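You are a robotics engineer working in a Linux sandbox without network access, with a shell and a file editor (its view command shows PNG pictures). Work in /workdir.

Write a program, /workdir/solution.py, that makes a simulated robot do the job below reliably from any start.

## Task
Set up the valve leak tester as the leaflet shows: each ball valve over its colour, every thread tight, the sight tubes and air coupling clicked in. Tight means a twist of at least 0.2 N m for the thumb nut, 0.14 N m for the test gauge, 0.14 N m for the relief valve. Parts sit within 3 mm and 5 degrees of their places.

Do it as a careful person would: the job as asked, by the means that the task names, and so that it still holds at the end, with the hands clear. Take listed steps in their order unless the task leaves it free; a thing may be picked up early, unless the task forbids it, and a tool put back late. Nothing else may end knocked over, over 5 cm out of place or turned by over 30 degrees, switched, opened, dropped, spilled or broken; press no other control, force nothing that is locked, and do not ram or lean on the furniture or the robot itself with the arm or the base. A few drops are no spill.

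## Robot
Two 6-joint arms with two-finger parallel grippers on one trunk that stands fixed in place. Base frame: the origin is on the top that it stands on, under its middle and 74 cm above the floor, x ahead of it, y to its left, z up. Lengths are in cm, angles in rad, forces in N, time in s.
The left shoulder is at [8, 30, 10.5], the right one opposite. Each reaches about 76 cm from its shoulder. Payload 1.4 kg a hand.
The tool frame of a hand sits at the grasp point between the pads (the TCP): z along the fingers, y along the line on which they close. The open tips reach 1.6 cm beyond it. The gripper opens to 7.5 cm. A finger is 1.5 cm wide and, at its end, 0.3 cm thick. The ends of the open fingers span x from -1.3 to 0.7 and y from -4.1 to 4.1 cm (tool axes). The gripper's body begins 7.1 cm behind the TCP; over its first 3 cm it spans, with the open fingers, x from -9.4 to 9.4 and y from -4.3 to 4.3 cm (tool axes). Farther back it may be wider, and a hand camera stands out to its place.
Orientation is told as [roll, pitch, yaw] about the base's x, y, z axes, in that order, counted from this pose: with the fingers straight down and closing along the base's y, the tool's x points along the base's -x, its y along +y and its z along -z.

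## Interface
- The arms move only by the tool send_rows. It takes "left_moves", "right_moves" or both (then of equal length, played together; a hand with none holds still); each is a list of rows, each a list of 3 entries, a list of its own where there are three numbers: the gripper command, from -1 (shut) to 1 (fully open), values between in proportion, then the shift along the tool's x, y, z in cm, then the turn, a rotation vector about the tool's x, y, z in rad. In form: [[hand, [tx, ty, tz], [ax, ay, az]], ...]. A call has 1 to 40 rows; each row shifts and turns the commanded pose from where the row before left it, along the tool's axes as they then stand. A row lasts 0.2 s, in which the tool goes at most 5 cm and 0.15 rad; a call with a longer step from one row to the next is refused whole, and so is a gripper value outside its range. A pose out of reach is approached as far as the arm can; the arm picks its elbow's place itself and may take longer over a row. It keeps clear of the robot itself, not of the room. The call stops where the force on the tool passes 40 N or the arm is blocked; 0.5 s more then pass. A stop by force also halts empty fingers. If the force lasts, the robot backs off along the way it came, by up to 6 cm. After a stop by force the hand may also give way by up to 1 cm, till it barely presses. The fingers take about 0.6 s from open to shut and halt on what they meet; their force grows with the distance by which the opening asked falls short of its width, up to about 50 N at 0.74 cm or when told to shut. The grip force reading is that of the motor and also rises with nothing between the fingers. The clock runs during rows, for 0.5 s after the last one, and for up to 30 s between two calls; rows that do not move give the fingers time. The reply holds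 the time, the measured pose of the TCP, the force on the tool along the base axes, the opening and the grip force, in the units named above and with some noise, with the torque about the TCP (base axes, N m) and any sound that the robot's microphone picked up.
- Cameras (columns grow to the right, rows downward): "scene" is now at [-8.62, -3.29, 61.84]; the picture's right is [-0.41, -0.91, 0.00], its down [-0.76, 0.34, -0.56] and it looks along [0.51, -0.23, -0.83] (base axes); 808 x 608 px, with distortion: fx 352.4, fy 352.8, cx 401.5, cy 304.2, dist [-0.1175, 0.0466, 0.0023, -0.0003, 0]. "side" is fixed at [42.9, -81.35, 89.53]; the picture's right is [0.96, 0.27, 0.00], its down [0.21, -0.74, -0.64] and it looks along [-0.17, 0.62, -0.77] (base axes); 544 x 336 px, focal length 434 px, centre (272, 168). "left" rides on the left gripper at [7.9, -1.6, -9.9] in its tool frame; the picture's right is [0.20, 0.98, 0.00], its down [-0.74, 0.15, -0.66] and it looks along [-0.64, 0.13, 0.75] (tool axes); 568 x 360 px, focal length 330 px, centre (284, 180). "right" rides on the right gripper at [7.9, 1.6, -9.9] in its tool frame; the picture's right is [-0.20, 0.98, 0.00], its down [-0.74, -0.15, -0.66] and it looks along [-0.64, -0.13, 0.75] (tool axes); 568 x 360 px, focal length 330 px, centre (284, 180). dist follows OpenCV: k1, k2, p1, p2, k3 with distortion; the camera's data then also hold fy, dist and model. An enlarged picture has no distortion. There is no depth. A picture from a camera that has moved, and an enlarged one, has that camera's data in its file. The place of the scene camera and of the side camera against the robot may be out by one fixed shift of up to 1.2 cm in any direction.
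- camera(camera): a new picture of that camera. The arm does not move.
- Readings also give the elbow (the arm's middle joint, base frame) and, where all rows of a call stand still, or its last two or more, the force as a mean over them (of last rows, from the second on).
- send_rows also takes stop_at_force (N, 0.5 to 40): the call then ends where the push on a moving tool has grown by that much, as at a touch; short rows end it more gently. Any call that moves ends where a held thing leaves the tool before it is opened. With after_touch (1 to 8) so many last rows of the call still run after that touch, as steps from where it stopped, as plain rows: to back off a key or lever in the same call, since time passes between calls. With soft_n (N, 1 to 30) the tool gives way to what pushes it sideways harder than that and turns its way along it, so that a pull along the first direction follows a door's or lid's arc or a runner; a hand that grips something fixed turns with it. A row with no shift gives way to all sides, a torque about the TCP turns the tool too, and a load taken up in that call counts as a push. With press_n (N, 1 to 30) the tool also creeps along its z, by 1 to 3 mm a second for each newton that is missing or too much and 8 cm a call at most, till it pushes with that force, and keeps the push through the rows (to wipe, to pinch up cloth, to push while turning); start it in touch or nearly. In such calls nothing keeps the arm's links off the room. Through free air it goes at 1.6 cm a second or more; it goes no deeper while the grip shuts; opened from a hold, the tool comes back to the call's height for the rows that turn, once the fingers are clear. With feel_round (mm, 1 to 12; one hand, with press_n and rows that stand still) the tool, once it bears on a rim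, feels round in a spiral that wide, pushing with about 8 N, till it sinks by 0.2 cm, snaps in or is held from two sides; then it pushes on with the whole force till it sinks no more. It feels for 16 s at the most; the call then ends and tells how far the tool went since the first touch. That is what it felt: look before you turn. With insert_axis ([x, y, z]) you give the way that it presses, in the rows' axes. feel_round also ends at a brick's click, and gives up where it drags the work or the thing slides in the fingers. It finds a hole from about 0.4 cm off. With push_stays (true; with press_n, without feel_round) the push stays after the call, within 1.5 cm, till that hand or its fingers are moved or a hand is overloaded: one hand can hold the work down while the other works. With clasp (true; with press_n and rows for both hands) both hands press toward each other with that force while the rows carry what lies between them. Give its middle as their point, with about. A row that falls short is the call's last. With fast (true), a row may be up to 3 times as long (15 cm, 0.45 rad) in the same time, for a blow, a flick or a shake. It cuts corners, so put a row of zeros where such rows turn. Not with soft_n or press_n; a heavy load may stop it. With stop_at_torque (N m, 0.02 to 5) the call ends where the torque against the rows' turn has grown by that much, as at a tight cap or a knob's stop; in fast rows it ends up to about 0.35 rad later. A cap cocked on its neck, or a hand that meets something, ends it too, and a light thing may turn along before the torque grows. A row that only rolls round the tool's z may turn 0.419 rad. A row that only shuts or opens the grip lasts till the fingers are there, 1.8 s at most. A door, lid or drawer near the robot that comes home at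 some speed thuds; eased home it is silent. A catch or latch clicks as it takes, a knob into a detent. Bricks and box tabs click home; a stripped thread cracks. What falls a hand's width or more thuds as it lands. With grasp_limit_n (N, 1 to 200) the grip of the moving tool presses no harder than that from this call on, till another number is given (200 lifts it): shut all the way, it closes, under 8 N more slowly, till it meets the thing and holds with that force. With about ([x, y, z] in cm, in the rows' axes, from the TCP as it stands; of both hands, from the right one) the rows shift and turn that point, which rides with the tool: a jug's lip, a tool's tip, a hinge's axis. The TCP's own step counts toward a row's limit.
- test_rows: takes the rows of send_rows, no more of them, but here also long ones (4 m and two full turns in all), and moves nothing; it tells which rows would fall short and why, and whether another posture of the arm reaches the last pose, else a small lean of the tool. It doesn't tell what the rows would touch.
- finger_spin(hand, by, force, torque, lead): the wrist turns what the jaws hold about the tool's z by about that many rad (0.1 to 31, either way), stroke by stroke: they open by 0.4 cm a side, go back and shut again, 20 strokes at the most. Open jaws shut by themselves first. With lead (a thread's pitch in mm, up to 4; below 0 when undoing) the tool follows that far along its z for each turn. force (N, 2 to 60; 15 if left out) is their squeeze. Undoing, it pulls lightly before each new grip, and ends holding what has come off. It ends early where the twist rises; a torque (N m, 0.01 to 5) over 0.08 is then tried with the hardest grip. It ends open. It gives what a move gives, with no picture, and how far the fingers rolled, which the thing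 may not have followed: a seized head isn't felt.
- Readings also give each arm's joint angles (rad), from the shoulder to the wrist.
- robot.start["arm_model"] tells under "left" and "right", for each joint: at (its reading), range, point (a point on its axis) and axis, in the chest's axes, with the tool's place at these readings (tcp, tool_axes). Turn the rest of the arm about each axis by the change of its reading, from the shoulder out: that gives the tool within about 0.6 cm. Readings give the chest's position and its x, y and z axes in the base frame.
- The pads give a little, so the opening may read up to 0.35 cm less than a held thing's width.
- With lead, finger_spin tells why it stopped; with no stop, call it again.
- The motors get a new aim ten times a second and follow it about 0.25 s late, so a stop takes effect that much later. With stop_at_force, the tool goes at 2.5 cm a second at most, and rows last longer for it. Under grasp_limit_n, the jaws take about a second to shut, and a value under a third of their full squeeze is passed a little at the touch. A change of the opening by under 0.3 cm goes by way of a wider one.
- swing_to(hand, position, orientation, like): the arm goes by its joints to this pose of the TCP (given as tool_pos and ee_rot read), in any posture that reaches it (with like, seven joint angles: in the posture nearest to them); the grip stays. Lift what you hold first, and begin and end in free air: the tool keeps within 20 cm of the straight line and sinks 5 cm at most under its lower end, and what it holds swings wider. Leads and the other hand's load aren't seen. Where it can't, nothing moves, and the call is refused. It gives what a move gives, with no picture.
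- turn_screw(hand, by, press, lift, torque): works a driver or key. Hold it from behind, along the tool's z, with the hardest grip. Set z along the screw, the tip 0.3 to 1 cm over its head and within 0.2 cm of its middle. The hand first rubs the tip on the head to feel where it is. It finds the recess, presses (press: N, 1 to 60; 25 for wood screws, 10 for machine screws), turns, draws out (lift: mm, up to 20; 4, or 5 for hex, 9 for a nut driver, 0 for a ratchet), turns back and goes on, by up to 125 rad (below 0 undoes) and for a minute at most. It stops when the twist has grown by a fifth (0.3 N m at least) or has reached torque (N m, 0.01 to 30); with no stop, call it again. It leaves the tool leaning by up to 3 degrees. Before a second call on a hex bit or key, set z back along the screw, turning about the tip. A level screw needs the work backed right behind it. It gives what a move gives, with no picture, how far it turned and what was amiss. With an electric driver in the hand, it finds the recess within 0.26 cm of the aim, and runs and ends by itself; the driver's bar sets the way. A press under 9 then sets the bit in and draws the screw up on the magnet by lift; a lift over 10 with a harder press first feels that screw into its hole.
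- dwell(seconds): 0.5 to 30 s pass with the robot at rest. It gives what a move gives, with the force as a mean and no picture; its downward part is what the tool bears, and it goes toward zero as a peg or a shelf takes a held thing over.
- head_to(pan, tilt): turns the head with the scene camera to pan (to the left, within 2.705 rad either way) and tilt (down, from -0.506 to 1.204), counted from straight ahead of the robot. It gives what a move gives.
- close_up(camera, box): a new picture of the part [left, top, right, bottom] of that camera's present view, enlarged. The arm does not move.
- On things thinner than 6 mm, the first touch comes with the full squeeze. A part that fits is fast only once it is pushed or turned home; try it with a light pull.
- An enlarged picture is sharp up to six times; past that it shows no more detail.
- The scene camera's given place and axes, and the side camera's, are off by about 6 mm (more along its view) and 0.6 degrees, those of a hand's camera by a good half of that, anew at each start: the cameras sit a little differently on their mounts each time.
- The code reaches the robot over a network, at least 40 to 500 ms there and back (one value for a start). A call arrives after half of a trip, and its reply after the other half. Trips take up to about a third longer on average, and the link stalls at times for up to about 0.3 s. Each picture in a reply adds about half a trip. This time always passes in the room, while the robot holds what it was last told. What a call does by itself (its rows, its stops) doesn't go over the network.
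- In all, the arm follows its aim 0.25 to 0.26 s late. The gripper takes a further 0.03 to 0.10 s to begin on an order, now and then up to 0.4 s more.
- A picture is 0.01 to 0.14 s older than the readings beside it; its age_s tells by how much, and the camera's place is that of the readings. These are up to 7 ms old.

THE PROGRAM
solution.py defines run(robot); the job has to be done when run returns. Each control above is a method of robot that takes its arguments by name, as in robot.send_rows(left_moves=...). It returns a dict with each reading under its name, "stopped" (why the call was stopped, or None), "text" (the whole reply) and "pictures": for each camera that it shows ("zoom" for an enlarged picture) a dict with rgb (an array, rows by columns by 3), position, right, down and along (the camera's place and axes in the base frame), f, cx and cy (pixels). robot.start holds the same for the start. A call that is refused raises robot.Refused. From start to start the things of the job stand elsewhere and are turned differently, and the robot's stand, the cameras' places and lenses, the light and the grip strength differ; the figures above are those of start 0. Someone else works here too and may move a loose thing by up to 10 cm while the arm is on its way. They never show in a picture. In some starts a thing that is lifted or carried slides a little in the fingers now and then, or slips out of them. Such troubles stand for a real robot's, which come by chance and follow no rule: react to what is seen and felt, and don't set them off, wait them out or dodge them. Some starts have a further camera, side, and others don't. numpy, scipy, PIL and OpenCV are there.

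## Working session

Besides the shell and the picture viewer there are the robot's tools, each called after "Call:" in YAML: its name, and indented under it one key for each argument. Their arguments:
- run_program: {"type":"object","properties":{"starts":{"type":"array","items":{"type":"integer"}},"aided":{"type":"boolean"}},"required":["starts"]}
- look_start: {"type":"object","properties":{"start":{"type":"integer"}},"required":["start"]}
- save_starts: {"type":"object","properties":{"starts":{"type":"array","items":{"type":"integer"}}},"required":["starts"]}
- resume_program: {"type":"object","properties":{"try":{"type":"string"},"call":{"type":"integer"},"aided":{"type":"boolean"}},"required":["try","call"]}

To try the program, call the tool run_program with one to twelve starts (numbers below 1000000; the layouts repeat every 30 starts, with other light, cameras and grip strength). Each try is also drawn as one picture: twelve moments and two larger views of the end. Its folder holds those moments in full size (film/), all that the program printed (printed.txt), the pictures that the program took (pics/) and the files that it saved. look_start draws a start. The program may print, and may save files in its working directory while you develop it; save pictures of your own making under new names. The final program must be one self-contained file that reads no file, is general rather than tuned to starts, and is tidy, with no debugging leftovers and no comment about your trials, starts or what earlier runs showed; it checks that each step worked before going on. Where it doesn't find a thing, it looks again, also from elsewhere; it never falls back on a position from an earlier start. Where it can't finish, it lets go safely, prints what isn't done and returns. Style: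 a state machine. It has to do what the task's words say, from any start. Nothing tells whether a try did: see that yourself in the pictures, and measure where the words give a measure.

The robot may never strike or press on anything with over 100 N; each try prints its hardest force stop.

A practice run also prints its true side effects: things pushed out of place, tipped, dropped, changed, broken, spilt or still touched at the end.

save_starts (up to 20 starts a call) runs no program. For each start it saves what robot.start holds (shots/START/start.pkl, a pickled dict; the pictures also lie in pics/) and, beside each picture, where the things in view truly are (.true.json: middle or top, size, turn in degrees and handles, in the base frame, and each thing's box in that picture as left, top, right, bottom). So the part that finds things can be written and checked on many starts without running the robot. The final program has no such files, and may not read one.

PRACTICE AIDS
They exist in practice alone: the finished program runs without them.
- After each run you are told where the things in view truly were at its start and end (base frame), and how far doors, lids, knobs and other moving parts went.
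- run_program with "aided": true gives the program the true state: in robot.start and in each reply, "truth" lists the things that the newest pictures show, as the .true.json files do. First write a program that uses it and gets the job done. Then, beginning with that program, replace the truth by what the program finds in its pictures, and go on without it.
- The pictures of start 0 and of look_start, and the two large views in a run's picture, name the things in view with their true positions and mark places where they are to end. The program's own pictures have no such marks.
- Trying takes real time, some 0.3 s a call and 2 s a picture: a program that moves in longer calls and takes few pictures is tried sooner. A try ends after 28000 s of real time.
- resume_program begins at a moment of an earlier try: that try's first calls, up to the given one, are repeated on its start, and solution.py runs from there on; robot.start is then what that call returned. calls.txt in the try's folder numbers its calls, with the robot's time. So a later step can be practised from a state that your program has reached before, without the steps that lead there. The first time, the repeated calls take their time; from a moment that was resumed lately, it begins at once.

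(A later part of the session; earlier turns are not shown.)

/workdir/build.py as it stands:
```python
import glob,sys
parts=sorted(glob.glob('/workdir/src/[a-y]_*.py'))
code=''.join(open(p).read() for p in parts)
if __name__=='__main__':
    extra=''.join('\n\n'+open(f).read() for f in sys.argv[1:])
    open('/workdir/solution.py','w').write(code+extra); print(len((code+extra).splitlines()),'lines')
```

```bash
cd /workdir; cat src/e_world.py; cat dev.py full.py
```

```text
# ---------------------------------------------------------------- the filter

FIXED = (0, 0, 0, 0, 0, 0)
ROUGHLY_PLACED = (1., 1., .02, .002, .002, .1)
SEATED = (.03, .03, .02, .01, .01, 0)


class Node:
    """A thing or camera whose pose in its parent's frame is estimated."""

    def __init__(self, world, name, parent, local, doubt, shape=None):
        self.world, self.name, self.shape = world, name, shape
        self.slots = world.new_slots(6)
        self.put(parent, local, doubt)
        world.nodes.append(self)

    def put(self, parent, local, doubt):
        self.parent, self.local = parent, local
        self.world.forget(self.slots, doubt)

    def move_to(self, parent, pose, doubt):
        """Hangs the node on another parent; the pose is given in the base frame."""
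        self.put(parent, inverse(parent.pose()) @ pose if parent else pose, doubt)

    def loosen(self, doubt):
        self.world.covariance[self.slots, self.slots] += np.square(doubt)

    def stepped(self):
        step = self.world.step[self.slots]
        return frame(self.local[:3, 3] + step[:3], rot(step[3:]) @ self.local[:3, :3])

    def commit(self):
        self.local = self.stepped()

    def pose(self):
        return self.parent.pose() @ self.stepped() if self.parent else self.stepped()

    def place(self):
        return self.pose()[:3, 3]

    def family(self):
        return [self] + [member for node in self.world.nodes if node.parent is self for member in node.family()]

    def add_slopes(self, slopes, points, directions):
        """Adds how far points on this node go along the directions for a step of each unknown."""
        axes = self.parent.pose()[:3, :3] if self.parent else np.eye(3)
        slopes[:, self.slots] += np.c_[directions @ axes, np.cross(points - self.place(), directions) @ axes]
        if self.parent:
            self.parent.add_slopes(slopes, points, directions)


class Tool:
    """The true pose of the tool: the joint readings plus offset, sag, play and a passing error."""
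    OFFSET = np.full(6, .035)
    SAG = np.array([0, .012, .008, .008, .008, 0])
    PLAY = np.array([.004, .002, .002, .002, .004, .004])
    PASSING = np.array([.002, .002, .002, .003, .003, .004])
    name, shape, parent = 'tool', None, None

    def __init__(self, world, kinematics, joints):
        self.world, self.kinematics = world, kinematics
        self.slots = world.new_slots(24)
        world.forget(self.slots, np.r_[self.OFFSET, self.SAG, self.PLAY, self.PASSING])
        self.errors = np.zeros((4, 6))
        self.joints, self.sides, self.cache = joints, np.zeros(6), (None, None)
        world.nodes.append(self)

    def factors(self, joints, sides):
        sag = self.kinematics.weight_torques(joints) / [1, 5, 5, 2, 1, 1] - [0, 1.2, 1, 0, 0, 0]
        return np.array([np.ones(6), sag, sides, np.ones(6)])

    def set_joints(self, joints, sides):
        self.kept(np.exp(-np.abs(joints - self.joints).max() / .5 - np.abs(sides - self.sides) / 4))
        self.joints, self.sides, self.cache = joints, sides.copy(), (None, None)

    def kept(self, share):
        """Keeps a share of the passing error and makes room for a new one."""
        slots, covariance = self.slots[18:], self.world.covariance
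        self.errors[3] *= share
        covariance[slots] *= np.reshape(share, (-1, 1))
        covariance[:, slots] *= share
        covariance[slots, slots] += (1 - np.square(share)) * self.PASSING ** 2
        self.cache = (None, None)

    def state(self):
        errors = self.errors + self.world.step[self.slots].reshape(4, 6)
        if self.cache[0] != errors.tobytes():
            factors = self.factors(self.joints, self.sides)
            self.cache = errors.tobytes(), (*self.kinematics.chain(self.joints + (errors * factors).sum(0)), factors)
        return self.cache[1]

    def pose(self):
        return self.state()[0]

    def commit(self):
        self.errors += self.world.step[self.slots].reshape(4, 6)

    def joints_for(self, pose, sides):
        """The readings at which the tool truly has this pose."""
        true = self.kinematics.solve(pose)
        return true - (self.errors * self.factors(true, sides)).sum(0)

    def add_slopes(self, slopes, points, directions):
        _, origins, axes, factors = self.state()
        per_joint = (np.cross(points[:, None] - origins, directions[:, None]) * axes).sum(2)
        slopes[:, self.slots] += (per_joint[:, None] * factors).reshape(-1, 24)


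def unhidden(screens, eye, points):
    shown = np.ones(len(points), bool)
    for shape, to_shape in screens:
        if shown.any():
            shown[shown] = ~shape.hides(apply(to_shape, eye), apply(to_shape, points[shown]))
    return shown


class Sight:
    """The edges and spots of one thing that a view should show."""

    def __init__(self, view, thing, screens):
        self.view, self.thing = view, thing
        pose, camera = thing.pose(), view.eye.pose()
        eye = apply(inverse(pose), camera[:3, 3])
        edges, spots = thing.shape.edges_from(eye), thing.shape.spots
        points, sides = np.vstack([edges[:, :3], spots[:, :3]]), np.vstack([edges[:, 6:], spots[:, 3:6]])
        placed = apply(pose, points)
        seen = apply(inverse(camera), placed)
        pixels = view.pixels(seen)
        facing = ((eye - points) * sides).sum(1) >= 0
        shown = facing & (seen[:, 2] > 3) & view.contains(pixels)
        if view.eye.parent:
            shown &= seen[:, 1] < .4 * seen[:, 2]
        shown[shown] = unhidden(screens, camera[:3, 3], placed[shown])
        self.share = shown.sum() / facing.sum()
        self.edges, self.spots = edges[shown[:len(edges)]], spots[shown[len(edges):]]

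    def edge_pixels(self):
        pose = self.thing.pose()
        pixels = self.view.project(apply(pose, self.edges[:, :3]))
        ahead = self.view.project(apply(pose, self.edges[:, :3] + .01 * self.edges[:, 3:6]))
        return pixels, unit(ahead - pixels)[:, ::-1] * [-1, 1]

    def spot_pixels(self):
        return self.view.project(apply(self.thing.pose(), self.spots[:, :3])), self.spots[:, 6].astype(int)

    def slopes(self, local_points, normals):
        """How far the pixels of these points go along the normals for a step of each unknown."""
        points, camera = apply(self.thing.pose(), local_points), self.view.eye.pose()
        seen = apply(inverse(camera), points)
        directions = np.c_[np.broadcast_to(normals, (len(seen), 2)), -(normals * seen[:, :2]).sum(1) / seen[:, 2]]
        directions = directions * self.view.focal / seen[:, 2:] @ camera[:3, :3].T
        slopes = np.zeros((len(points), len(self.thing.world.step)))
        self.thing.add_slopes(slopes, points, directions)
        self.view.eye.add_slopes(slopes, points, -directions)
        return slopes

    def edge_match(self):
        return self.view.nearest_edges(*self.edge_pixels(), 1.2)[1] if len(self.edges) else np.zeros(0)

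    def colour_match(self):
        return self.view.colour_at(*self.spot_pixels())


class World:
    """All estimated poses with their joint covariance."""

    def __init__(self):
        self.nodes, self.covariance, self.step = [], np.zeros((0, 0)), np.zeros(0)
        self.random = np.random.default_rng(0)

    def new_slots(self, count):
        self.covariance, self.step = np.pad(self.covariance, (0, count)), np.pad(self.step, (0, count))
        return np.arange(len(self.step) - count, len(self.step))

    def forget(self, slots, doubt):
        self.covariance[slots], self.covariance[:, slots] = 0, 0
        self.covariance[slots, slots] = np.square(doubt)

    def screens(self, eye):
        """All that may hide something from a camera; the forearm is behind the hand's camera."""
        return [(node.shape, inverse(node.pose())) for node in self.nodes
                if node.shape and not (eye.parent and node.name == 'forearm')]

    def sights(self, view, things):
        screens = self.screens(view.eye)
        return [Sight(view, thing, screens) for thing in things if thing.shape]

    def rate(self, view, things):
        """How well edges and colours match as things stand, and how many edge points show."""
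        sights = self.sights(view, things)
        edges = np.concatenate([sight.edge_match() for sight in sights])
        colours = np.concatenate([sight.colour_match() for sight in sights])
        return edges.mean() if len(edges) else 0., colours.mean() if len(colours) > 2 else 1., len(edges)

    def solve(self, slopes, offsets, weights):
        """The most likely step for these offsets; returns the covariance that goes with it."""
        used = np.flatnonzero(np.abs(slopes).max(0) > 1e-6)
        part, spread = slopes[:, used], self.covariance[:, used]
        information = part.T @ (part * weights[:, None])
        gain = spread @ np.linalg.inv(np.eye(len(used)) + information @ spread[used])
        self.step = gain @ (part.T @ (weights * (offsets + part @ self.step[used])))
        covariance = self.covariance - gain @ information @ spread.T
        return (covariance + covariance.T) / 2

    def guesses(self, view, sights):
        """Steps that bring the things near their match, from a search as wide as the doubt."""
        edges = [sight.edge_pixels() for sight in sights]
        spots = [sight.spot_pixels() for sight in sights]
        pixels, normals = (np.concatenate(parts) for parts in zip(*edges))
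        spot_pixels, colours = (np.concatenate(parts) for parts in zip(*spots))
        slopes = np.array([np.vstack([sight.slopes(getattr(sight, kind)[:, :3], axis)
                                      for kind in ('edges', 'spots') for sight in sights]) for axis in np.eye(2)])
        values, vectors = np.linalg.eigh(self.covariance)
        samples = (vectors * np.sqrt(values.clip(0))) @ self.random.normal(size=(len(values), 40))
        moves = (slopes @ samples).T
        warps = moves - moves.mean(1, keepdims=True)
        reach = int(np.clip(3 * moves.mean(1).std(0).max() + 5, 6, 90))
        count = int(np.clip(2 * warps.var(), 1, 40))
        warps[0] = 0
        found = []
        for warp in warps[:count]:
            shift, score = view.best_shift(pixels + warp[:len(pixels)], normals, spot_pixels + warp[len(pixels):],
                                           colours, reach)
            found.append((score, (warp + shift).T.ravel()))
        steps = []
        for _, offsets in sorted(found, key=lambda pair: -pair[0])[:1 + count // 10]:
            self.step = np.zeros_like(self.step)
            self.solve(slopes.reshape(len(offsets), -1), offsets, np.full(len(offsets), 5 / len(offsets)))
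            steps.append(self.step)
        return steps

    def refine(self, view, things):
        covariance = self.covariance
        for spreads in ((3, 2.2, 1.6), (1.3, 1.1, 1.)):
            sights = [sight for sight in self.sights(view, things) if len(sight.edges)]
            for spread in spreads if sights else ():
                edges = [sight.edge_pixels() for sight in sights]
                slopes = np.vstack([sight.slopes(sight.edges[:, :3], edge[1]) for sight, edge in zip(sights, edges)])
                offsets, weights = view.nearest_edges(*(np.concatenate(parts) for parts in zip(*edges)), spread)
                covariance = self.solve(slopes, offsets, weights / spread ** 2 / (1 + len(weights) / 150))
        return covariance

    def fit(self, view, things, least=.55, keep=True, anew=False):
        """Fits the things to the view; returns the match, or 0 and changes nothing if it is poor.

        With anew, the first thing's former place was only a guess from this view, and counts for nothing.
        """
        sights = self.sights(view, things)
        if sum(len(sight.edges) for sight in sights) < 25:
            return 0.
        best = (0., None, None)
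        for step in self.guesses(view, sights):
            self.step = step
            covariance = self.refine(view, things)
            edges, colours, count = self.rate(view, things)
            if count >= 25 and colours > .5 and edges > max(least, best[0]):
                best = (edges, self.step, covariance)
        if best[0] and keep:
            _, self.step, covariance = best
            if anew:
                things[0].loosen((20, 20, 0, 0, 0, 0))
                covariance = self.refine(view, things)
            self.covariance = covariance
            for node in self.nodes:
                node.commit()
        self.step = np.zeros_like(self.step)
        return best[0]


def search(view, thing, centre, radius, cell=.4, turns=72):
    """Slides and turns a thing's colours over the bench; returns the best scores with their poses."""
    pose, members = thing.pose(), thing.family()
    groups = []
    for member in members:
        spots = member.shape.spots[member.shape.spots[:, 5] > .5]
        points = apply(inverse(pose) @ member.pose(), spots[:, :3]) + pose[2, 3] * UP
        groups.append((int(spots[0, 6]), points, 1 if member is thing else 1.5 / (len(members) - 1)))
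    low, high = groups[0][1].min(0) - 2.2, groups[0][1].max(0) + 2.2
    rim = [(x, y, (low[2] + high[2]) / 4) for i, x in enumerate(np.linspace(low[0], high[0], 8))
           for j, y in enumerate(np.linspace(low[1], high[1], 4)) if i in (0, 7) or j in (0, 3)]
    groups.append((MAT, np.array(rim), 1))
    inner = int(radius / cell)
    border = int(max(norm(group[1][:, :2]).max() for group in groups) / cell) + 2
    ticks = np.arange(-inner - border, inner + border + 1) * cell
    grid = np.dstack(np.meshgrid(ticks + centre[0], ticks + centre[1], indexing='ij'))
    layers = {}

    def layer(colour, height):
        if (colour, height) not in layers:
            pixels = view.project(np.dstack([grid, np.full(grid.shape[:2], height)])).astype(np.float32)
            flat = cv2.remap(view.colours[colour], pixels[..., 0], pixels[..., 1], cv2.INTER_LINEAR)
            layers[colour, height] = cv2.GaussianBlur(flat, (0, 0), .6)
        return layers[colour, height]

    size = 2 * inner + 1
    scores, yaws = np.zeros((size, size), np.float32), np.zeros((size, size))
    for yaw in np.arange(turns) * 2 * PI / turns:
        score = np.ones_like(scores)
        for colour, points, weight in groups:
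            total = np.zeros_like(scores)
            for x, y, z in points @ rot_z(yaw).T:
                row, column = border + round(x / cell), border + round(y / cell)
                total += layer(colour, round(z * 2) / 2)[row:row + size, column:column + size]
            score *= (total / len(points)) ** weight
        yaws[score > scores] = yaw
        scores = np.maximum(scores, score)
    found = []
    for _ in range(4):
        row, column = np.unravel_index(scores.argmax(), scores.shape)
        found.append((scores[row, column] ** (1 / sum(group[2] for group in groups)),
                      frame([*grid[row + border, column + border], pose[2, 3]], rot_z(yaws[row, column]))))
        cv2.circle(scores, (int(column), int(row)), int(2.6 / cell), 0, -1)
    return found
# ---- development wrapper: logging, overlays, checkpoints
import pickle, os, sys, time, json
np.set_printoptions(suppress=True,linewidth=220,precision=3)
LOG=open('log.txt','a'); STATE={'n':0,'job':None,'calls':0,'truth':[]}
def note(*a):
    j=STATE['job']; LOG.write(f"[{STATE['calls']} {j.arm.reading['clock'] if j and j.arm else 0:.0f}] "+' '.join(f'{x:.3f}' if isinstance(x,(float,np.floating)) else str(x) for x in a)+'\n'); LOG.flush()
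class Spy:
    def __init__(s,r): s._r=r; s.start=r.start; s.Refused=r.Refused; STATE['truth']=r.start.get('truth',[])
    def __getattr__(s,k):
        f=getattr(s._r,k)
        def g(**a):
            r=f(**a); STATE['calls']+=1
            if r.get('truth'): STATE['truth']=r['truth']
            if k not in('camera','close_up'):
                h=STATE['job'].arm.hand; rows=a.get(h+'_moves',[])
                extra=[l for l in r['text'].split('\n') if l and 'joints allow' not in l and not any(l.startswith(p) for p in ('clock','left_','right_','chest','head'))]
                note(' ',k,len(rows) or '',{x:(np.round(y,2).tolist() if isinstance(y,list) else y) for x,y in a.items() if x not in('left_moves','right_moves','hand','position','orientation')} or '','t',r.get('clock'),'F',r.get(h+'_contact_force'),'M',r.get(h+'_moment'),'o',r.get(h+'_opening'),r.get(h+'_gripper_force'),*extra)
            return r
        return g
_fit=World.fit
def fit(self,view,things,least=.55,keep=True,anew=False):
    before=[apply(inverse(view.eye.pose()),t.place()) for t in things[:1]]; t0=time.process_time()
    q=_fit(self,view,things,least,keep,anew); r=self.rate(view,things)
    if not q and keep and r[2]>=25 and STATE.get('dumps',0)<25 and STATE['job'] is not None:
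        STATE['dumps']=STATE.get('dumps',0)+1; _P(open(f'fail_{view.no:03d}_{things[0].name[:5]}.pkl','wb')).dump((STATE['job'],view.picture,view.eye,view.mat,things))
    d=view.eye.pose()[:3,:3]@(apply(inverse(view.eye.pose()),things[0].place())-before[0])
    (things[0].name=='finger' and q>.7) or note('fit',getattr(view,'no',''),things[0].name,len(things),round(q,2),'rate',np.round(r,2),'moved',np.round(d,2),f'{time.process_time()-t0:.1f}s')
    if not hasattr(view,'over'): view.over=cv2.resize(view.rgb[:,:,::-1],None,fx=2,fy=2,interpolation=cv2.INTER_CUBIC)
    if keep:
        for s in self.sights(view,things):
            for p in s.edge_pixels()[0]: cv2.circle(view.over,tuple(np.round(((p+.5)*2-.5)*16).astype(int)),12,(0,255,255) if q else (0,0,255),-1,cv2.LINE_AA,4)
        cv2.imwrite(f'v{view.no:03d}.jpg',view.over)
    return q
World.fit=fit
_view=View.__init__
def vinit(self,*a): _view(self,*a); self.picture=a[0]; self.no=STATE['n']; STATE['n']+=1
View.__init__=vinit
_send=Arm.send
def send(self,*a,**o):
    goal=self.planned; q0=self.kinematics.from_reading(self.read('joint angles')); want=self.joints; l0=getattr(self,'l0',q0*0); l1=self.lag; ok=_send(self,*a,**o); self.l0=self.lag; open('lag.txt','a').write(json.dumps([x.tolist() for x in (q0,want,self.joints,l0,l1,self.lag)])+'\n'); note('   miss',np.round(self.miss(goal),2),'deg',np.round(np.degrees(turn_of(self.pose()[:3,:3]@goal[:3,:3].T)),1),'lag',(self.lag*1000).round().astype(int),'at',np.round(self.pose()[:3,3],1)); return ok
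Arm.send=send
def vs_truth(job):
    names={'valve':'ball valve','plate':'clamp plate','nut':'thumb nut','gauge':'test gauge','relief valve':'relief valve','tube':'sight tube'}; o=[]
    for n in job.world.nodes:
        c=[np.array([*t['centre'][:2],t['foot_top_z'][1]]) for t in STATE['truth'] if t['name']==names.get(n.name)]
        if c:
            p=apply(n.pose(),[0,0,KINDS[n.name].top]); d=min((p-x for x in c),key=norm)
            if norm(d)<2.5: o.append(f'{n.name[:5]}{np.round(d,1).tolist()}')
    note('vs truth',*o)
class _P(pickle.Pickler):
    def persistent_id(s,o):
        if isinstance(o,Spy): return 'robot'
        if isinstance(o,Kind): return 'kind  '+[k for k,v in KINDS.items() if v is o][0]
        if isinstance(o,type) and globals().get(o.__name__) is o and o.__module__==__name__: return 'class '+o.__name__
def save(job,tag):
    _P(open(f"ck_{STATE['calls']}_{tag}.pkl",'wb')).dump((job,STATE['n'],STATE['calls'])); note('checkpoint',tag)
def restore(robot,path):
    u=pickle.Unpickler(open(path,'rb')); u.persistent_load=lambda k: robot if k=='robot' else KINDS[k[6:]] if k[:4]=='kind' else globals()[k[6:]]
    job,STATE['n'],STATE['calls']=u.load(); STATE['job']=job; return job
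_search=search
def search(view,thing,*a):
    t0=time.process_time(); f=_search(view,thing,*a); note('search',view.no,thing.name,[(round(float(q),2),p[:2,3].round(1).tolist()) for q,p in f if q>.4],f'{time.process_time()-t0:.1f}s'); return f
def true_of(name,p):
    c=[t for t in STATE['truth'] if t['name']==name]
    return min(c,key=lambda t:norm(np.array(t['centre'])-p)) if c else None
def guarded(f):
    def run(robot):
        import traceback
        try: f(Spy(robot))
        except Exception as e: note(traceback.format_exc()); print('ERR',repr(e))
    return run
def look_at(job,tag,size=10):
    v=job.bench.look(); z=job.bench.look_closer(v,job.part.place(),size); cv2.imwrite(f'z_{tag}.png',z.rgb[:,:,::-1])
_run=Job.run
def _wrap(name):
    f=getattr(Job,name)
    def g(self):
        note('STATE',name,self.seat.label if self.steps and self.seat else '')
        if name in('recover','look_for','give_up') or name=='place' and self.seat.label in('clamp plate','thumb nut 1','gauge','air coupling') and not self.setbacks:
            import traceback; name=='place' or note(STATE.get('why','')); save(self,name)
            if name!='place':
                note('TRUTH',[(t['name'],t['centre'],t['yaw'],t['tilt']) for t in STATE['truth']])
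        try: return f(self)
        except Exception as e:
            import traceback; note('SETBACK',repr(e),[f'{x.name}:{x.lineno}' for x in traceback.extract_tb(e.__traceback__)[1:]]); raise
    g.__name__=name; setattr(Job,name,g)
for _n in 'survey place pick_up carry insert click let_go run_down tighten look_for recover park give_up'.split(): _wrap(_n)
_sh=Job.seated_height
def _seated(self):
    h=_sh(self); note('SEATED',h,self.part.local[:3,3],lean_of(self.part.local)); return h
Job.seated_height=_seated
_bt=Job.bring_to
def _bring(self,h,free=False):
    _bt(self,h,free); note('OFF',h,self.part.place()-self.seat_pose()[:3,3],'lean',lean_of(self.part.pose()),'held',self.part.local[:3,3])
Job.bring_to=_bring
@guarded
def run(robot):
    if RESUME: job=restore(robot,RESUME[0]); job.steps=[(getattr(job,s.__name__),t) for s,t in job.steps]; job.survey=getattr(job,RESUME[1]); job.run(); return
    job=STATE['job']=Job(robot); job.run()
RESUME=None
```

```bash
cd /workdir; python3 build.py dev.py full.py; ls runs | tail -3
```

```text
1877 lines
020_start1
021_start1
022_start1
```

Call:
run_program:
  starts: [1,2,4,0,3,9]
  aided: true

```text
start 1: the program ran to its end; ended at 1554 s after 818 calls; force stops 0; side effects: none; picture: runs/023_start1/film.png
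truly, at the start (base frame, cm): ball valve middle [17.1, 58.0, 2.3], turned -166.0 degrees; ball valve middle [20.4, 63.5, 2.3], turned -166.0 degrees; ball valve middle [22.7, 54.6, 2.3], turned -166.0 degrees; ball valve middle [16.0, 62.4, 2.3], turned -166.0 degrees; ball valve middle [21.5, 59.1, 2.3], turned -166.0 degrees; ball valve middle [18.2, 53.5, 2.3], turned -166.0 degrees; clamp plate middle [41.5, 36.0, 1.8], turned -83.0 degrees; thumb nut middle [29.1, 58.5, 0.8], turned 159.0 degrees; sight tube middle [20.9, 10.2, 3.8], turned -154.0 degrees; sight tube middle [23.0, 6.0, 3.8], turned -154.0 degrees; sight tube middle [25.0, 1.9, 3.8], turned -154.0 degrees; sight tube middle [25.1, 12.2, 3.8], turned -154.0 degrees; sight tube middle [27.1, 8.0, 3.8], turned -154.0 degrees; sight tube middle [29.1, 3.9, 3.8], turned -154.0 degrees; test gauge middle [40.7, 3.8, 2.6], turned -61.0 degrees; relief valve middle [38.2, 8.2, 2.7], turned -61.0 degrees
truly, at the end (base frame, cm): ball valve middle [25.7, 28.6, 2.8], turned 129.0 degrees; ball valve middle [25.7, 25.0, 2.8], turned 122.0 degrees; ball valve middle [25.7, 35.8, 2.8], turned 154.0 degrees; ball valve middle [25.7, 32.2, 2.8], turned 117.0 degrees; ball valve middle [25.7, 43.0, 2.8], turned 166.0 degrees; ball valve middle [25.7, 39.4, 2.8], turned 156.0 degrees; clamp plate middle [25.8, 34.0, 3.7], turned -90.0 degrees; thumb nut middle [25.7, 47.8, 5.0], turned 84.0 degrees; thumb nut middle [25.7, 20.2, 5.0], turned -52.0 degrees; sight tube middle [25.8, 39.4, 6.4], turned -142.0 degrees; sight tube middle [25.8, 32.2, 6.4], turned -141.0 degrees; sight tube middle [25.0, 2.0, 3.8], turned -154.0 degrees; sight tube middle [25.8, 43.0, 6.4], turned -77.0 degrees; sight tube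 middle [25.7, 35.8, 6.5], turned -149.0 degrees; sight tube middle [25.7, 28.7, 6.5], turned -143.0 degrees; test gauge middle [32.1, 41.8, 3.8], turned 71.0 degrees
Setback: the nut does not go in.
Setback: the tube has not clicked in.
Setback: the tube has not clicked in.
Setback: the tube has not clicked in.
Setback: the tube has not clicked in.
Setback: the tube has not clicked in.
Setback: the tube has not clicked in.
Setback: the tube has not clicked in.
Setback: the tube has not clicked in.
Setback: the tube has not clicked in.
Setback: the tube has not clicked in.
Setback: the tube has not clicked in.
Setback: the tube has not clicked in.
Setback: the tube has not clicked in.
Setback: the tube has not clicked in.
Setback: the tube has not clicked in.
Not done: place sight tube 5
Not done: place sight tube 6
Not done: park

start 2: the program ran to its end; ended at 1392 s after 699 calls; force stops 0; side effects: none; picture: runs/023_start2/film.png
truly, at the start (base frame, cm): ball valve middle [25.4, 60.1, 2.3], turned -175.0 degrees; ball valve middle [29.5, 65.1, 2.3], turned -175.0 degrees; ball valve middle [30.4, 56.0, 2.3], turned -175.0 degrees; ball valve middle [25.0, 64.7, 2.3], turned -175.0 degrees; ball valve middle [30.0, 60.6, 2.3], turned -175.0 degrees; ball valve middle [25.8, 55.5, 2.3], turned -175.0 degrees; clamp plate middle [41.6, 34.9, 1.8], turned -100.0 degrees; thumb nut middle [36.5, 60.8, 0.8], turned -161.0 degrees; sight tube middle [14.7, 14.3, 3.8], turned -159.0 degrees; sight tube middle [16.3, 10.1, 3.8], turned -159.0 degrees; sight tube middle [18.0, 5.8, 3.8], turned -159.0 degrees; sight tube middle [18.9, 16.0, 3.8], turned -159.0 degrees; sight tube middle [20.6, 11.7, 3.8], turned -159.0 degrees; sight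 tube middle [22.3, 7.5, 3.8], turned -159.0 degrees; test gauge middle [40.8, 7.7, 2.6], turned -58.0 degrees; relief valve middle [38.2, 11.9, 2.7], turned -58.0 degrees
truly, at the end (base frame, cm): ball valve middle [25.7, 43.0, 2.8], turned 172.0 degrees; ball valve middle [25.7, 39.4, 2.8], turned 145.0 degrees; ball valve middle [25.7, 32.2, 2.8], turned 145.0 degrees; ball valve middle [25.7, 35.8, 2.8], turned 150.0 degrees; ball valve middle [25.7, 28.6, 2.8], turned 130.0 degrees; ball valve middle [25.7, 25.0, 2.8], turned 129.0 degrees; clamp plate middle [25.8, 34.0, 3.7], turned -90.0 degrees; thumb nut middle [25.7, 47.8, 5.1], turned -73.0 degrees; thumb nut middle [25.7, 20.2, 5.0], turned -40.0 degrees; sight tube middle [14.7, 14.3, 3.8], turned -159.0 degrees; sight tube middle [16.3, 10.1, 3.8], turned -159.0 degrees; sight tube middle [18.0, 5.8, 3.8], turned -159.0 degrees; sight tube middle [18.9, 16.0, 3.8], turned -159.0 degrees; sight tube middle [20.6, 11.7, 3.8], turned -159.0 degrees; sight tube middle [22.3, 7.5, 3.8], turned -159.0 degrees; test gauge middle [32.1, 41.8, 3.8], turned -11.0 degrees
Setback: the nut was not where it had been seen.
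Setback: the relief valve has moved.
Setback: the fitting tray is not to be seen.
Setback: the relief valve was not where it had been seen.
Setback: the fitting tray is not to be seen.
Setback: the fitting tray is not to be seen.
Setback: the fitting tray is not to be seen.
Setback: the relief valve was not where it had been seen.
Setback: the relief valve was not where it had been seen.
Not done: place relief valve
Not done: run down relief valve
Not done: tighten relief valve
Not done: place air coupling
Not done: place sight tube 1
Not done: place sight tube 2
Not done: place sight tube 3
Not done: place sight tube 4
Not done: place sight tube 5
Not done: place sight tube 6
Not done: park

start 4: the program ran to its end; ended at 1610 s after 756 calls; force stops 0; side effects: none; picture: runs/023_start4/film.png
truly, at the start (base frame, cm): ball valve middle [11.8, 49.3, 2.3], turned 164.0 degrees; ball valve middle [17.5, 52.4, 2.3], turned 164.0 degrees; ball valve middle [15.0, 43.6, 2.3], turned 164.0 degrees; ball valve middle [13.1, 53.7, 2.3], turned 164.0 degrees; ball valve middle [16.2, 48.0, 2.3], turned 164.0 degrees; ball valve middle [10.5, 44.9, 2.3], turned 164.0 degrees; clamp plate middle [44.3, 36.8, 1.8], turned -96.0 degrees; thumb nut middle [33.5, 64.2, 0.8], turned -166.0 degrees; thumb nut middle [28.8, 54.7, 0.8], turned 158.0 degrees; sight tube middle [13.3, 9.3, 3.8], turned -172.0 degrees; sight tube middle [13.9, 4.7, 3.8], turned -172.0 degrees; sight tube middle [14.5, 0.1, 3.8], turned -172.0 degrees; sight tube middle [17.8, 9.9, 3.8], turned -172.0 degrees; sight tube middle [18.5, 5.3, 3.8], turned -172.0 degrees; sight tube middle [19.1, 0.8, 3.8], turned -172.0 degrees; test gauge middle [38.1, 6.1, 2.6], turned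 -117.0 degrees
truly, at the end (base frame, cm): ball valve middle [25.7, 28.6, 2.8], turned 101.0 degrees; ball valve middle [25.7, 39.4, 2.8], turned 127.0 degrees; ball valve middle [25.7, 32.2, 2.8], turned 108.0 degrees; ball valve middle [25.7, 35.8, 2.8], turned 99.0 degrees; ball valve middle [25.7, 43.0, 2.8], turned 143.0 degrees; ball valve middle [25.7, 25.0, 2.8], turned 74.0 degrees; clamp plate middle [25.7, 34.0, 3.7], turned -90.0 degrees; thumb nut middle [25.7, 20.2, 5.0], turned -87.0 degrees; thumb nut middle [25.7, 47.8, 5.1], turned -22.0 degrees; sight tube middle [25.8, 39.4, 6.5], turned -152.0 degrees; sight tube middle [25.8, 32.2, 6.6], turned -138.0 degrees; sight tube middle [14.5, 0.1, 3.8], turned -173.0 degrees; sight tube middle [25.8, 43.0, 6.5], turned -73.0 degrees; sight tube middle [25.7, 35.8, 6.5], turned -160.0 degrees; sight tube middle [19.1, 0.6, 3.8], turned -173.0 degrees; test gauge middle [32.1, 41.8, 3.8], turned 31.0 degrees
Setback: the plate does not go in.
Setback: the nut was not where it had been seen.
Setback: the tube does not go in.
Setback: the tube has not clicked in.
Setback: the tube has not clicked in.
Setback: the tube has not clicked in.
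Setback: the tube has not clicked in.
Setback: the tube has not clicked in.
Setback: the tube has not clicked in.
Setback: the tube has not clicked in.
Setback: the tube has not clicked in.
Setback: the tube has not clicked in.
Not done: place sight tube 4
Not done: place sight tube 5
Not done: place sight tube 6
Not done: park

start 0: the program ran to its end; ended at 2799 s after 1360 calls; force stops 0; side effects: none; picture: runs/023_start0/film.png
truly, at the start (base frame, cm): ball valve middle [7.6, -12.6, 2.3], turned -143.0 degrees; ball valve middle [8.5, -6.1, 2.3], turned -143.0 degrees; ball valve middle [14.0, -13.5, 2.3], turned -143.0 degrees; ball valve middle [4.8, -8.9, 2.3], turned -143.0 degrees; ball valve middle [11.2, -9.8, 2.3], turned -143.0 degrees; ball valve middle [10.3, -16.3, 2.3], turned -143.0 degrees; clamp plate middle [45.5, -6.4, 1.8], turned -50.0 degrees; thumb nut middle [11.7, 4.0, 0.8], turned -126.0 degrees; thumb nut middle [31.7, 9.5, 0.8], turned -166.0 degrees; sight tube middle [35.3, -40.5, 3.8], turned -110.0 degrees; sight tube middle [39.6, -42.0, 3.8], turned -110.0 degrees; sight tube middle [43.9, -43.6, 3.8], turned -110.0 degrees; sight tube middle [36.8, -36.1, 3.8], turned -110.0 degrees; sight tube middle [41.2, -37.7, 3.8], turned -110.0 degrees; sight tube middle [45.5, -39.2, 3.8], turned -110.0 degrees; test gauge middle [61.9, -33.3, 2.6], turned -25.0 degrees
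truly, at the end (base frame, cm): ball valve middle [36.8, -21.7, 2.8], turned 169.0 degrees; ball valve middle [39.4, -24.2, 2.8], turned -157.0 degrees; ball valve middle [31.8, -16.6, 2.8], turned -169.0 degrees; ball valve middle [34.3, -19.1, 2.8], turned -106.0 degrees; ball valve middle [26.7, -11.5, 2.8], turned -176.0 degrees; ball valve middle [29.2, -14.1, 2.8], turned -152.0 degrees; clamp plate middle [33.0, -17.8, 3.7], turned -45.0 degrees; thumb nut middle [23.3, -8.1, 5.1], turned 49.0 degrees; thumb nut middle [42.8, -27.6, 5.0], turned -29.0 degrees; sight tube middle [31.8, -16.6, 6.5], turned -92.0 degrees; sight tube middle [36.9, -21.7, 6.5], turned -85.0 degrees; sight tube middle [39.4, -24.2, 6.4], turned -91.0 degrees; sight tube middle [26.7, -11.5, 6.6], turned -56.0 degrees; sight tube middle [29.2, -14.0, 6.5], turned -101.0 degrees; sight tube middle [34.3, -19.1, 6.5], turned -7.0 degrees; test gauge middle [32.0, -7.8, 3.8], turned 18.0 degrees
Setback: the nut does not go in.
Setback: the gauge does not take its thread.
Setback: the gauge does not take its thread.
Setback: the gauge does not take its thread.
Setback: the gauge does not take its thread.
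Setback: the gauge does not take its thread.
Setback: the gauge does not take its thread.
Setback: the gauge does not take its thread.
Setback: the coupling is not seen in the fingers.
Setback: the coupling has not clicked in.
Setback: the coupling has not clicked in.
Setback: the coupling has not clicked in.
Setback: the coupling has not clicked in.
Setback: the coupling has not clicked in.
Setback: the coupling has not clicked in.
Setback: the tube has not clicked in.
Setback: the tube has not clicked in.
Setback: the tube has not clicked in.
Setback: the tube has not clicked in.
Setback: the tube has not clicked in.
Setback: the tube has not clicked in.
Setback: the tube has not clicked in.
Setback: the tube does not go in.
Setback: the tube has not clicked in.
Setback: the tube has not clicked in.
The leak tester is set up.

start 3: the program ran to its end; ended at 1908 s after 835 calls; force stops 0; side effects: none; picture: runs/023_start3/film.png
truly, at the start (base frame, cm): ball valve middle [7.8, 58.0, 2.3], turned -164.0 degrees; ball valve middle [10.9, 63.7, 2.3], turned -164.0 degrees; ball valve middle [13.5, 54.8, 2.3], turned -164.0 degrees; ball valve middle [6.5, 62.4, 2.3], turned -164.0 degrees; ball valve middle [12.2, 59.3, 2.3], turned -164.0 degrees; ball valve middle [9.1, 53.5, 2.3], turned -164.0 degrees; clamp plate middle [32.8, 31.4, 1.8], turned -101.0 degrees; thumb nut middle [31.3, 64.9, 0.8], turned 141.0 degrees; thumb nut middle [34.1, 53.0, 0.8], turned -171.0 degrees; sight tube middle [13.0, 8.1, 3.8], turned 156.0 degrees; sight tube middle [11.1, 3.9, 3.8], turned 156.0 degrees; sight tube middle [9.3, -0.3, 3.8], turned 156.0 degrees; sight tube middle [17.2, 6.2, 3.8], turned 156.0 degrees; sight tube middle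 [15.4, 2.0, 3.8], turned 156.0 degrees; sight tube middle [13.5, -2.2, 3.8], turned 156.0 degrees; test gauge middle [32.5, 7.1, 2.6], turned -83.0 degrees
truly, at the end (base frame, cm): ball valve middle [15.7, 28.6, 2.8], turned 144.0 degrees; ball valve middle [15.7, 25.0, 2.8], turned 121.0 degrees; ball valve middle [15.7, 32.2, 2.8], turned 167.0 degrees; ball valve middle [15.7, 35.8, 2.8], turned 168.0 degrees; ball valve middle [15.7, 43.0, 2.8], turned -179.0 degrees; ball valve middle [15.7, 39.4, 2.8], turned -162.0 degrees; clamp plate middle [15.8, 34.0, 3.7], turned -90.0 degrees; thumb nut middle [15.7, 20.2, 5.0], turned -13.0 degrees; thumb nut middle [15.7, 47.8, 5.1], turned -65.0 degrees; sight tube middle [13.0, 8.1, 3.8], turned 156.0 degrees; sight tube middle [11.1, 3.9, 3.8], turned 156.0 degrees; sight tube middle [9.3, -0.3, 3.8], turned 156.0 degrees; sight tube middle [17.2, 6.2, 3.8], turned 156.0 degrees; sight tube middle [15.4, 2.0, 3.8], turned 156.0 degrees; sight tube middle [13.5, -2.2, 3.8], turned 156.0 degrees; test gauge middle [22.1, 41.8, 3.8], turned 43.0 degrees
Setback: the nut was not where it had been seen.
Setback: the nut was not where it had been seen.
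Setback: the nut has moved.
Setback: the nut has moved.
Setback: the nut does not go in.
Setback: the nut does not go in.
Setback: the fingers missed the nut.
Setback: the relief valve has moved.
Setback: the fitting tray is not to be seen.
Setback: the fitting tray is not to be seen.
Setback: the fitting tray is not to be seen.
Setback: the fitting tray is not to be seen.
Setback: the fitting tray is not to be seen.
Setback: the fitting tray is not to be seen.
Setback: the fitting tray is not to be seen.
Not done: place relief valve
Not done: run down relief valve
Not done: tighten relief valve
Not done: place air coupling
Not done: place sight tube 1
Not done: place sight tube 2
Not done: place sight tube 3
Not done: place sight tube 4
Not done: place sight tube 5
Not done: place sight tube 6
Not done: park

start 9: the program ran to its end; ended at 1427 s after 752 calls; force stops 0; side effects: none; picture: runs/023_start9/film.png
truly, at the start (base frame, cm): ball valve middle [23.7, 60.1, 2.3], turned -174.0 degrees; ball valve middle [27.8, 65.1, 2.3], turned -174.0 degrees; ball valve middle [28.7, 56.0, 2.3], turned -174.0 degrees; ball valve middle [23.2, 64.7, 2.3], turned -174.0 degrees; ball valve middle [28.3, 60.5, 2.3], turned -174.0 degrees; ball valve middle [24.1, 55.5, 2.3], turned -174.0 degrees; clamp plate middle [43.1, 31.4, 1.8], turned -80.0 degrees; thumb nut middle [45.8, 53.5, 0.8], turned 151.0 degrees; thumb nut middle [38.2, 58.9, 0.8], turned 164.0 degrees; sight tube middle [15.1, 9.6, 3.8], turned -167.0 degrees; sight tube middle [16.1, 5.1, 3.8], turned -167.0 degrees; sight tube middle [17.1, 0.6, 3.8], turned -167.0 degrees; sight tube middle [19.6, 10.6, 3.8], turned -167.0 degrees; sight tube middle [20.6, 6.1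, 3.8], turned -167.0 degrees; sight tube middle [21.6, 1.6, 3.8], turned -167.0 degrees; test gauge middle [44.3, 5.6, 2.6], turned -90.0 degrees
truly, at the end (base frame, cm): ball valve middle [25.7, 43.0, 2.8], turned 169.0 degrees; ball valve middle [25.7, 25.0, 2.8], turned 118.0 degrees; ball valve middle [25.7, 35.8, 2.8], turned 152.0 degrees; ball valve middle [25.7, 32.2, 2.8], turned 115.0 degrees; ball valve middle [25.7, 28.6, 2.8], turned 124.0 degrees; ball valve middle [25.7, 39.4, 2.8], turned 154.0 degrees; clamp plate middle [25.8, 34.0, 3.7], turned -90.0 degrees; thumb nut middle [25.7, 20.2, 5.0], turned -48.0 degrees; thumb nut middle [25.7, 47.8, 5.1], turned 15.0 degrees; sight tube middle [25.8, 39.4, 6.5], turned -5.0 degrees; sight tube middle [25.8, 32.2, 6.5], turned -137.0 degrees; sight tube middle [25.7, 25.0, 6.6], turned -139.0 degrees; sight tube middle [25.8, 43.0, 6.5], turned -70.0 degrees; sight tube middle [25.7, 35.8, 6.6], turned -145.0 degrees; sight tube middle [25.7, 28.6, 6.6], turned -146.0 degrees; test gauge middle [32.1, 41.8, 3.8], turned 20.0 degrees
Setback: the nut does not go in.
Setback: the tube does not go in.
Setback: the tube has not clicked in.
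Setback: the tube has not clicked in.
Setback: the tube has not clicked in.
Setback: the tube has not clicked in.
The leak tester is set up.
```

```bash
cd /workdir; ls runs | tail -8; for s in 1; do grep -n "STATE\|SETBACK" runs/023_start$s/log.txt | cut -c1-150 | awk '{printf "%s | ", $0} END {print ""}' | sed 's/STATE //g' | cut -c1-7000; done
```

```text
021_start1
022_start1
023_start0
023_start1
023_start2
023_start3
023_start4
023_start9
2:[0 0] survey  | 38:[20 38] place ball valve 1 | 42:[22 45] pick_up ball valve 1 | 53:[27 51] carry ball valve 1 | 67:[31 58] insert ball valve 1 | 77:[34 63] let_go ball valve 1 | 83:[37 66] place ball valve 2 | 87:[39 70] pick_up ball valve 2 | 98:[44 77] carry ball valve 2 | 112:[48 83] insert ball valve 2 | 122:[51 88] let_go ball valve 2 | 128:[54 92] place ball valve 3 | 132:[56 96] pick_up ball valve 3 | 143:[61 102] carry ball valve 3 | 157:[65 109] insert ball valve 3 | 167:[68 114] let_go ball valve 3 | 173:[71 117] place ball valve 4 | 177:[73 122] pick_up ball valve 4 | 188:[78 128] carry ball valve 4 | 202:[82 136] insert ball valve 4 | 212:[85 141] let_go ball valve 4 | 218:[88 144] place ball valve 5 | 222:[90 149] pick_up ball valve 5 | 233:[95 155] carry ball valve 5 | 247:[99 163] insert ball valve 5 | 257:[102 168] let_go ball valve 5 | 263:[105 171] place ball valve 6 | 267:[107 176] pick_up ball valve 6 | 278:[112 183] carry ball valve 6 | 294:[117 193] insert ball valve 6 | 304:[120 198] let_go ball valve 6 | 310:[123 201] place clamp plate | 315:[125 207] pick_up clamp plate | 326:[130 214] carry clamp plate | 344:[136 225] insert clamp plate | 380:[146 235] let_go clamp plate | 388:[150 241] place thumb nut 1 | 393:[152 246] pick_up thumb nut 1 | 404:[157 252] carry thumb nut 1 | 418:[161 260] insert thumb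 nut 1 | 425:[163 263] let_go thumb nut 1 | 431:[166 266] run_down thumb nut 1 | 520:[220 450] place thumb nut 2 | 524:[222 456] pick_up thumb nut 2 | 535:[227 462] carry thumb nut 2 | 553:[233 475] insert thumb nut 2 | 570:[239 484] SETBACK Setback('the nut does not go in') ['insert:1670'] | 571:[239 484] recover thumb nut 2 | 583:[243 487] carry thumb nut 2 | 599:[248 494] insert thumb nut 2 | 606:[250 497] let_go thumb nut 2 | 612:[253 500] run_down thumb nut 2 | 701:[307 680] tighten thumb nut 2 | 774:[345 747] tighten thumb nut 1 | 847:[382 803] place gauge | 852:[384 809] pick_up gauge | 867:[391 819] carry gauge | 881:[395 828] insert gauge | 885:[396 830] let_go gauge | 891:[399 833] run_down gauge | 932:[423 914] tighten gauge | 979:[447 954] place relief valve | 983:[449 959] pick_up relief valve | 998:[456 968] carry relief valve | 1016:[462 979] insert relief valve | 1023:[464 982] let_go relief valve | 1029:[467 985] run_down relief valve | 1078:[496 1078] tighten relief valve | 1111:[513 1104] place air coupling | 1116:[515 1112] pick_up air coupling | 1131:[522 1121] carry air coupling | 1149:[528 1134] insert air coupling | 1153:[529 1136] click air coupling | 1168:[535 1144] let_go air coupling | 1174:[538 1147] place sight tube 1 | 1178:[540 1151] pick_up sight tube 1 | 1189:[545 1157] carry sight tube 1 | 1205:[550 1168] insert sight tube 1 | 1212:[552 1171] click sight tube 1 | 1220:[555 1175] SETBACK Setback('the tube has not clicked in') ['click:1682'] | 1221:[555 1175] recover sight tube 1 | 1233:[559 1179] carry sight tube 1 | 1247:[563 1184] insert sight tube 1 | 1254:[565 1188] click sight tube 1 | 1262:[568 1192] SETBACK Setback('the tube has not clicked in') ['click:1682'] | 1263:[568 1192] recover sight tube 1 | 1275:[572 1196] carry sight tube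 1 | 1289:[576 1201] insert sight tube 1 | 1296:[578 1205] click sight tube 1 | 1302:[580 1208] SETBACK Setback('the tube has not clicked in') ['click:1682'] | 1303:[580 1208] recover sight tube 1 | 1315:[584 1211] carry sight tube 1 | 1329:[588 1216] insert sight tube 1 | 1336:[590 1220] click sight tube 1 | 1342:[592 1223] SETBACK Setback('the tube has not clicked in') ['click:1682'] | 1343:[592 1223] recover sight tube 1 | 1355:[596 1227] carry sight tube 1 | 1369:[600 1232] insert sight tube 1 | 1376:[602 1236] click sight tube 1 | 1387:[606 1242] let_go sight tube 1 | 1393:[609 1245] place sight tube 2 | 1397:[611 1251] pick_up sight tube 2 | 1408:[616 1257] carry sight tube 2 | 1422:[620 1266] insert sight tube 2 | 1429:[622 1270] click sight tube 2 | 1435:[624 1272] SETBACK Setback('the tube has not clicked in') ['click:1682'] | 1436:[624 1272] recover sight tube 2 | 1448:[628 1276] carry sight tube 2 | 1464:[633 1284] insert sight tube 2 | 1471:[635 1288] click sight tube 2 | 1477:[637 1290] SETBACK Setback('the tube has not clicked in') ['click:1682'] | 1478:[637 1290] recover sight tube 2 | 1490:[641 1294] carry sight tube 2 | 1504:[645 1301] insert sight tube 2 | 1511:[647 1305] click sight tube 2 | 1522:[651 1310] let_go sight tube 2 | 1528:[654 1314] place sight tube 3 | 1532:[656 1319] pick_up sight tube 3 | 1543:[661 1325] carry sight tube 3 | 1557:[665 1334] insert sight tube 3 | 1564:[667 1337] click sight tube 3 | 1572:[670 1342] SETBACK Setback('the tube has not clicked in') ['click:1682'] | 1573:[670 1342] recover sight tube 3 | 1585:[674 1345] carry sight tube 3 | 1599:[678 1352] insert sight tube 3 | 1606:[680 1356] click sight tube 3 | 1617:[684 1362] let_go sight tube 3 | 1623:[687 1364] place sight tube 4 | 1627:[689 1370] pick_up sight tube 4 |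 1638:[694 1376] carry sight tube 4 | 1654:[699 1387] insert sight tube 4 | 1661:[701 1390] click sight tube 4 | 1672:[705 1395] let_go sight tube 4 | 1678:[708 1398] place sight tube 5 | 1682:[710 1403] pick_up sight tube 5 | 1693:[715 1410] carry sight tube 5 | 1707:[719 1418] insert sight tube 5 | 1714:[721 1422] click sight tube 5 | 1722:[724 1426] SETBACK Setback('the tube has not clicked in') ['click:1682'] | 1723:[724 1426] recover sight tube 5 | 1735:[728 1429] carry sight tube 5 | 1749:[732 1436] insert sight tube 5 | 1756:[734 1439] click sight tube 5 | 1764:[737 1444] SETBACK Setback('the tube has not clicked in') ['click:1682'] | 1765:[737 1444] recover sight tube 5 | 1777:[741 1447] carry sight tube 5 | 1791:[745 1454] insert sight tube 5 | 1798:[747 1458] click sight tube 5 | 1806:[750 1462] SETBACK Setback('the tube has not clicked in') ['click:1682'] | 1807:[750 1462] recover sight tube 5 | 1819:[754 1465] carry sight tube 5 | 1833:[758 1472] insert sight tube 5 | 1840:[760 1475] click sight tube 5 | 1848:[763 1479] SETBACK Setback('the tube has not clicked in') ['click:1682'] | 1849:[763 1479] recover sight tube 5 | 1861:[767 1483] carry sight tube 5 | 1877:[772 1492] insert sight tube 5 | 1884:[774 1494] click sight tube 5 | 1892:[777 1498] SETBACK Setback('the tube has not clicked in') ['click:1682'] | 1893:[777 1498] recover sight tube 5 | 1905:[781 1502] carry sight tube 5 | 1919:[785 1508] insert sight tube 5 | 1926:[787 1512] click sight tube 5 | 1934:[790 1516] SETBACK Setback('the tube has not clicked in') ['click:1682'] | 1935:[790 1516] recover sight tube 5 | 1947:[794 1520] carry sight tube 5 | 1963:[799 1528] insert sight tube 5 | 1970:[801 1531] click sight tube 5 | 1978:[804 1535] SETBACK Setback('the tube has not clicked in') ['click:1682']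 | 1979:[804 1535] recover sight tube 5 | 1991:[808 1539] carry sight tube 5 | 2005:[812 1545] insert sight tube 5 | 2012:[814 1549] click sight tube 5 | 2020:[817 1553] SETBACK Setback('the tube has not clicked in') ['click:1682'] | 2021:[817
```

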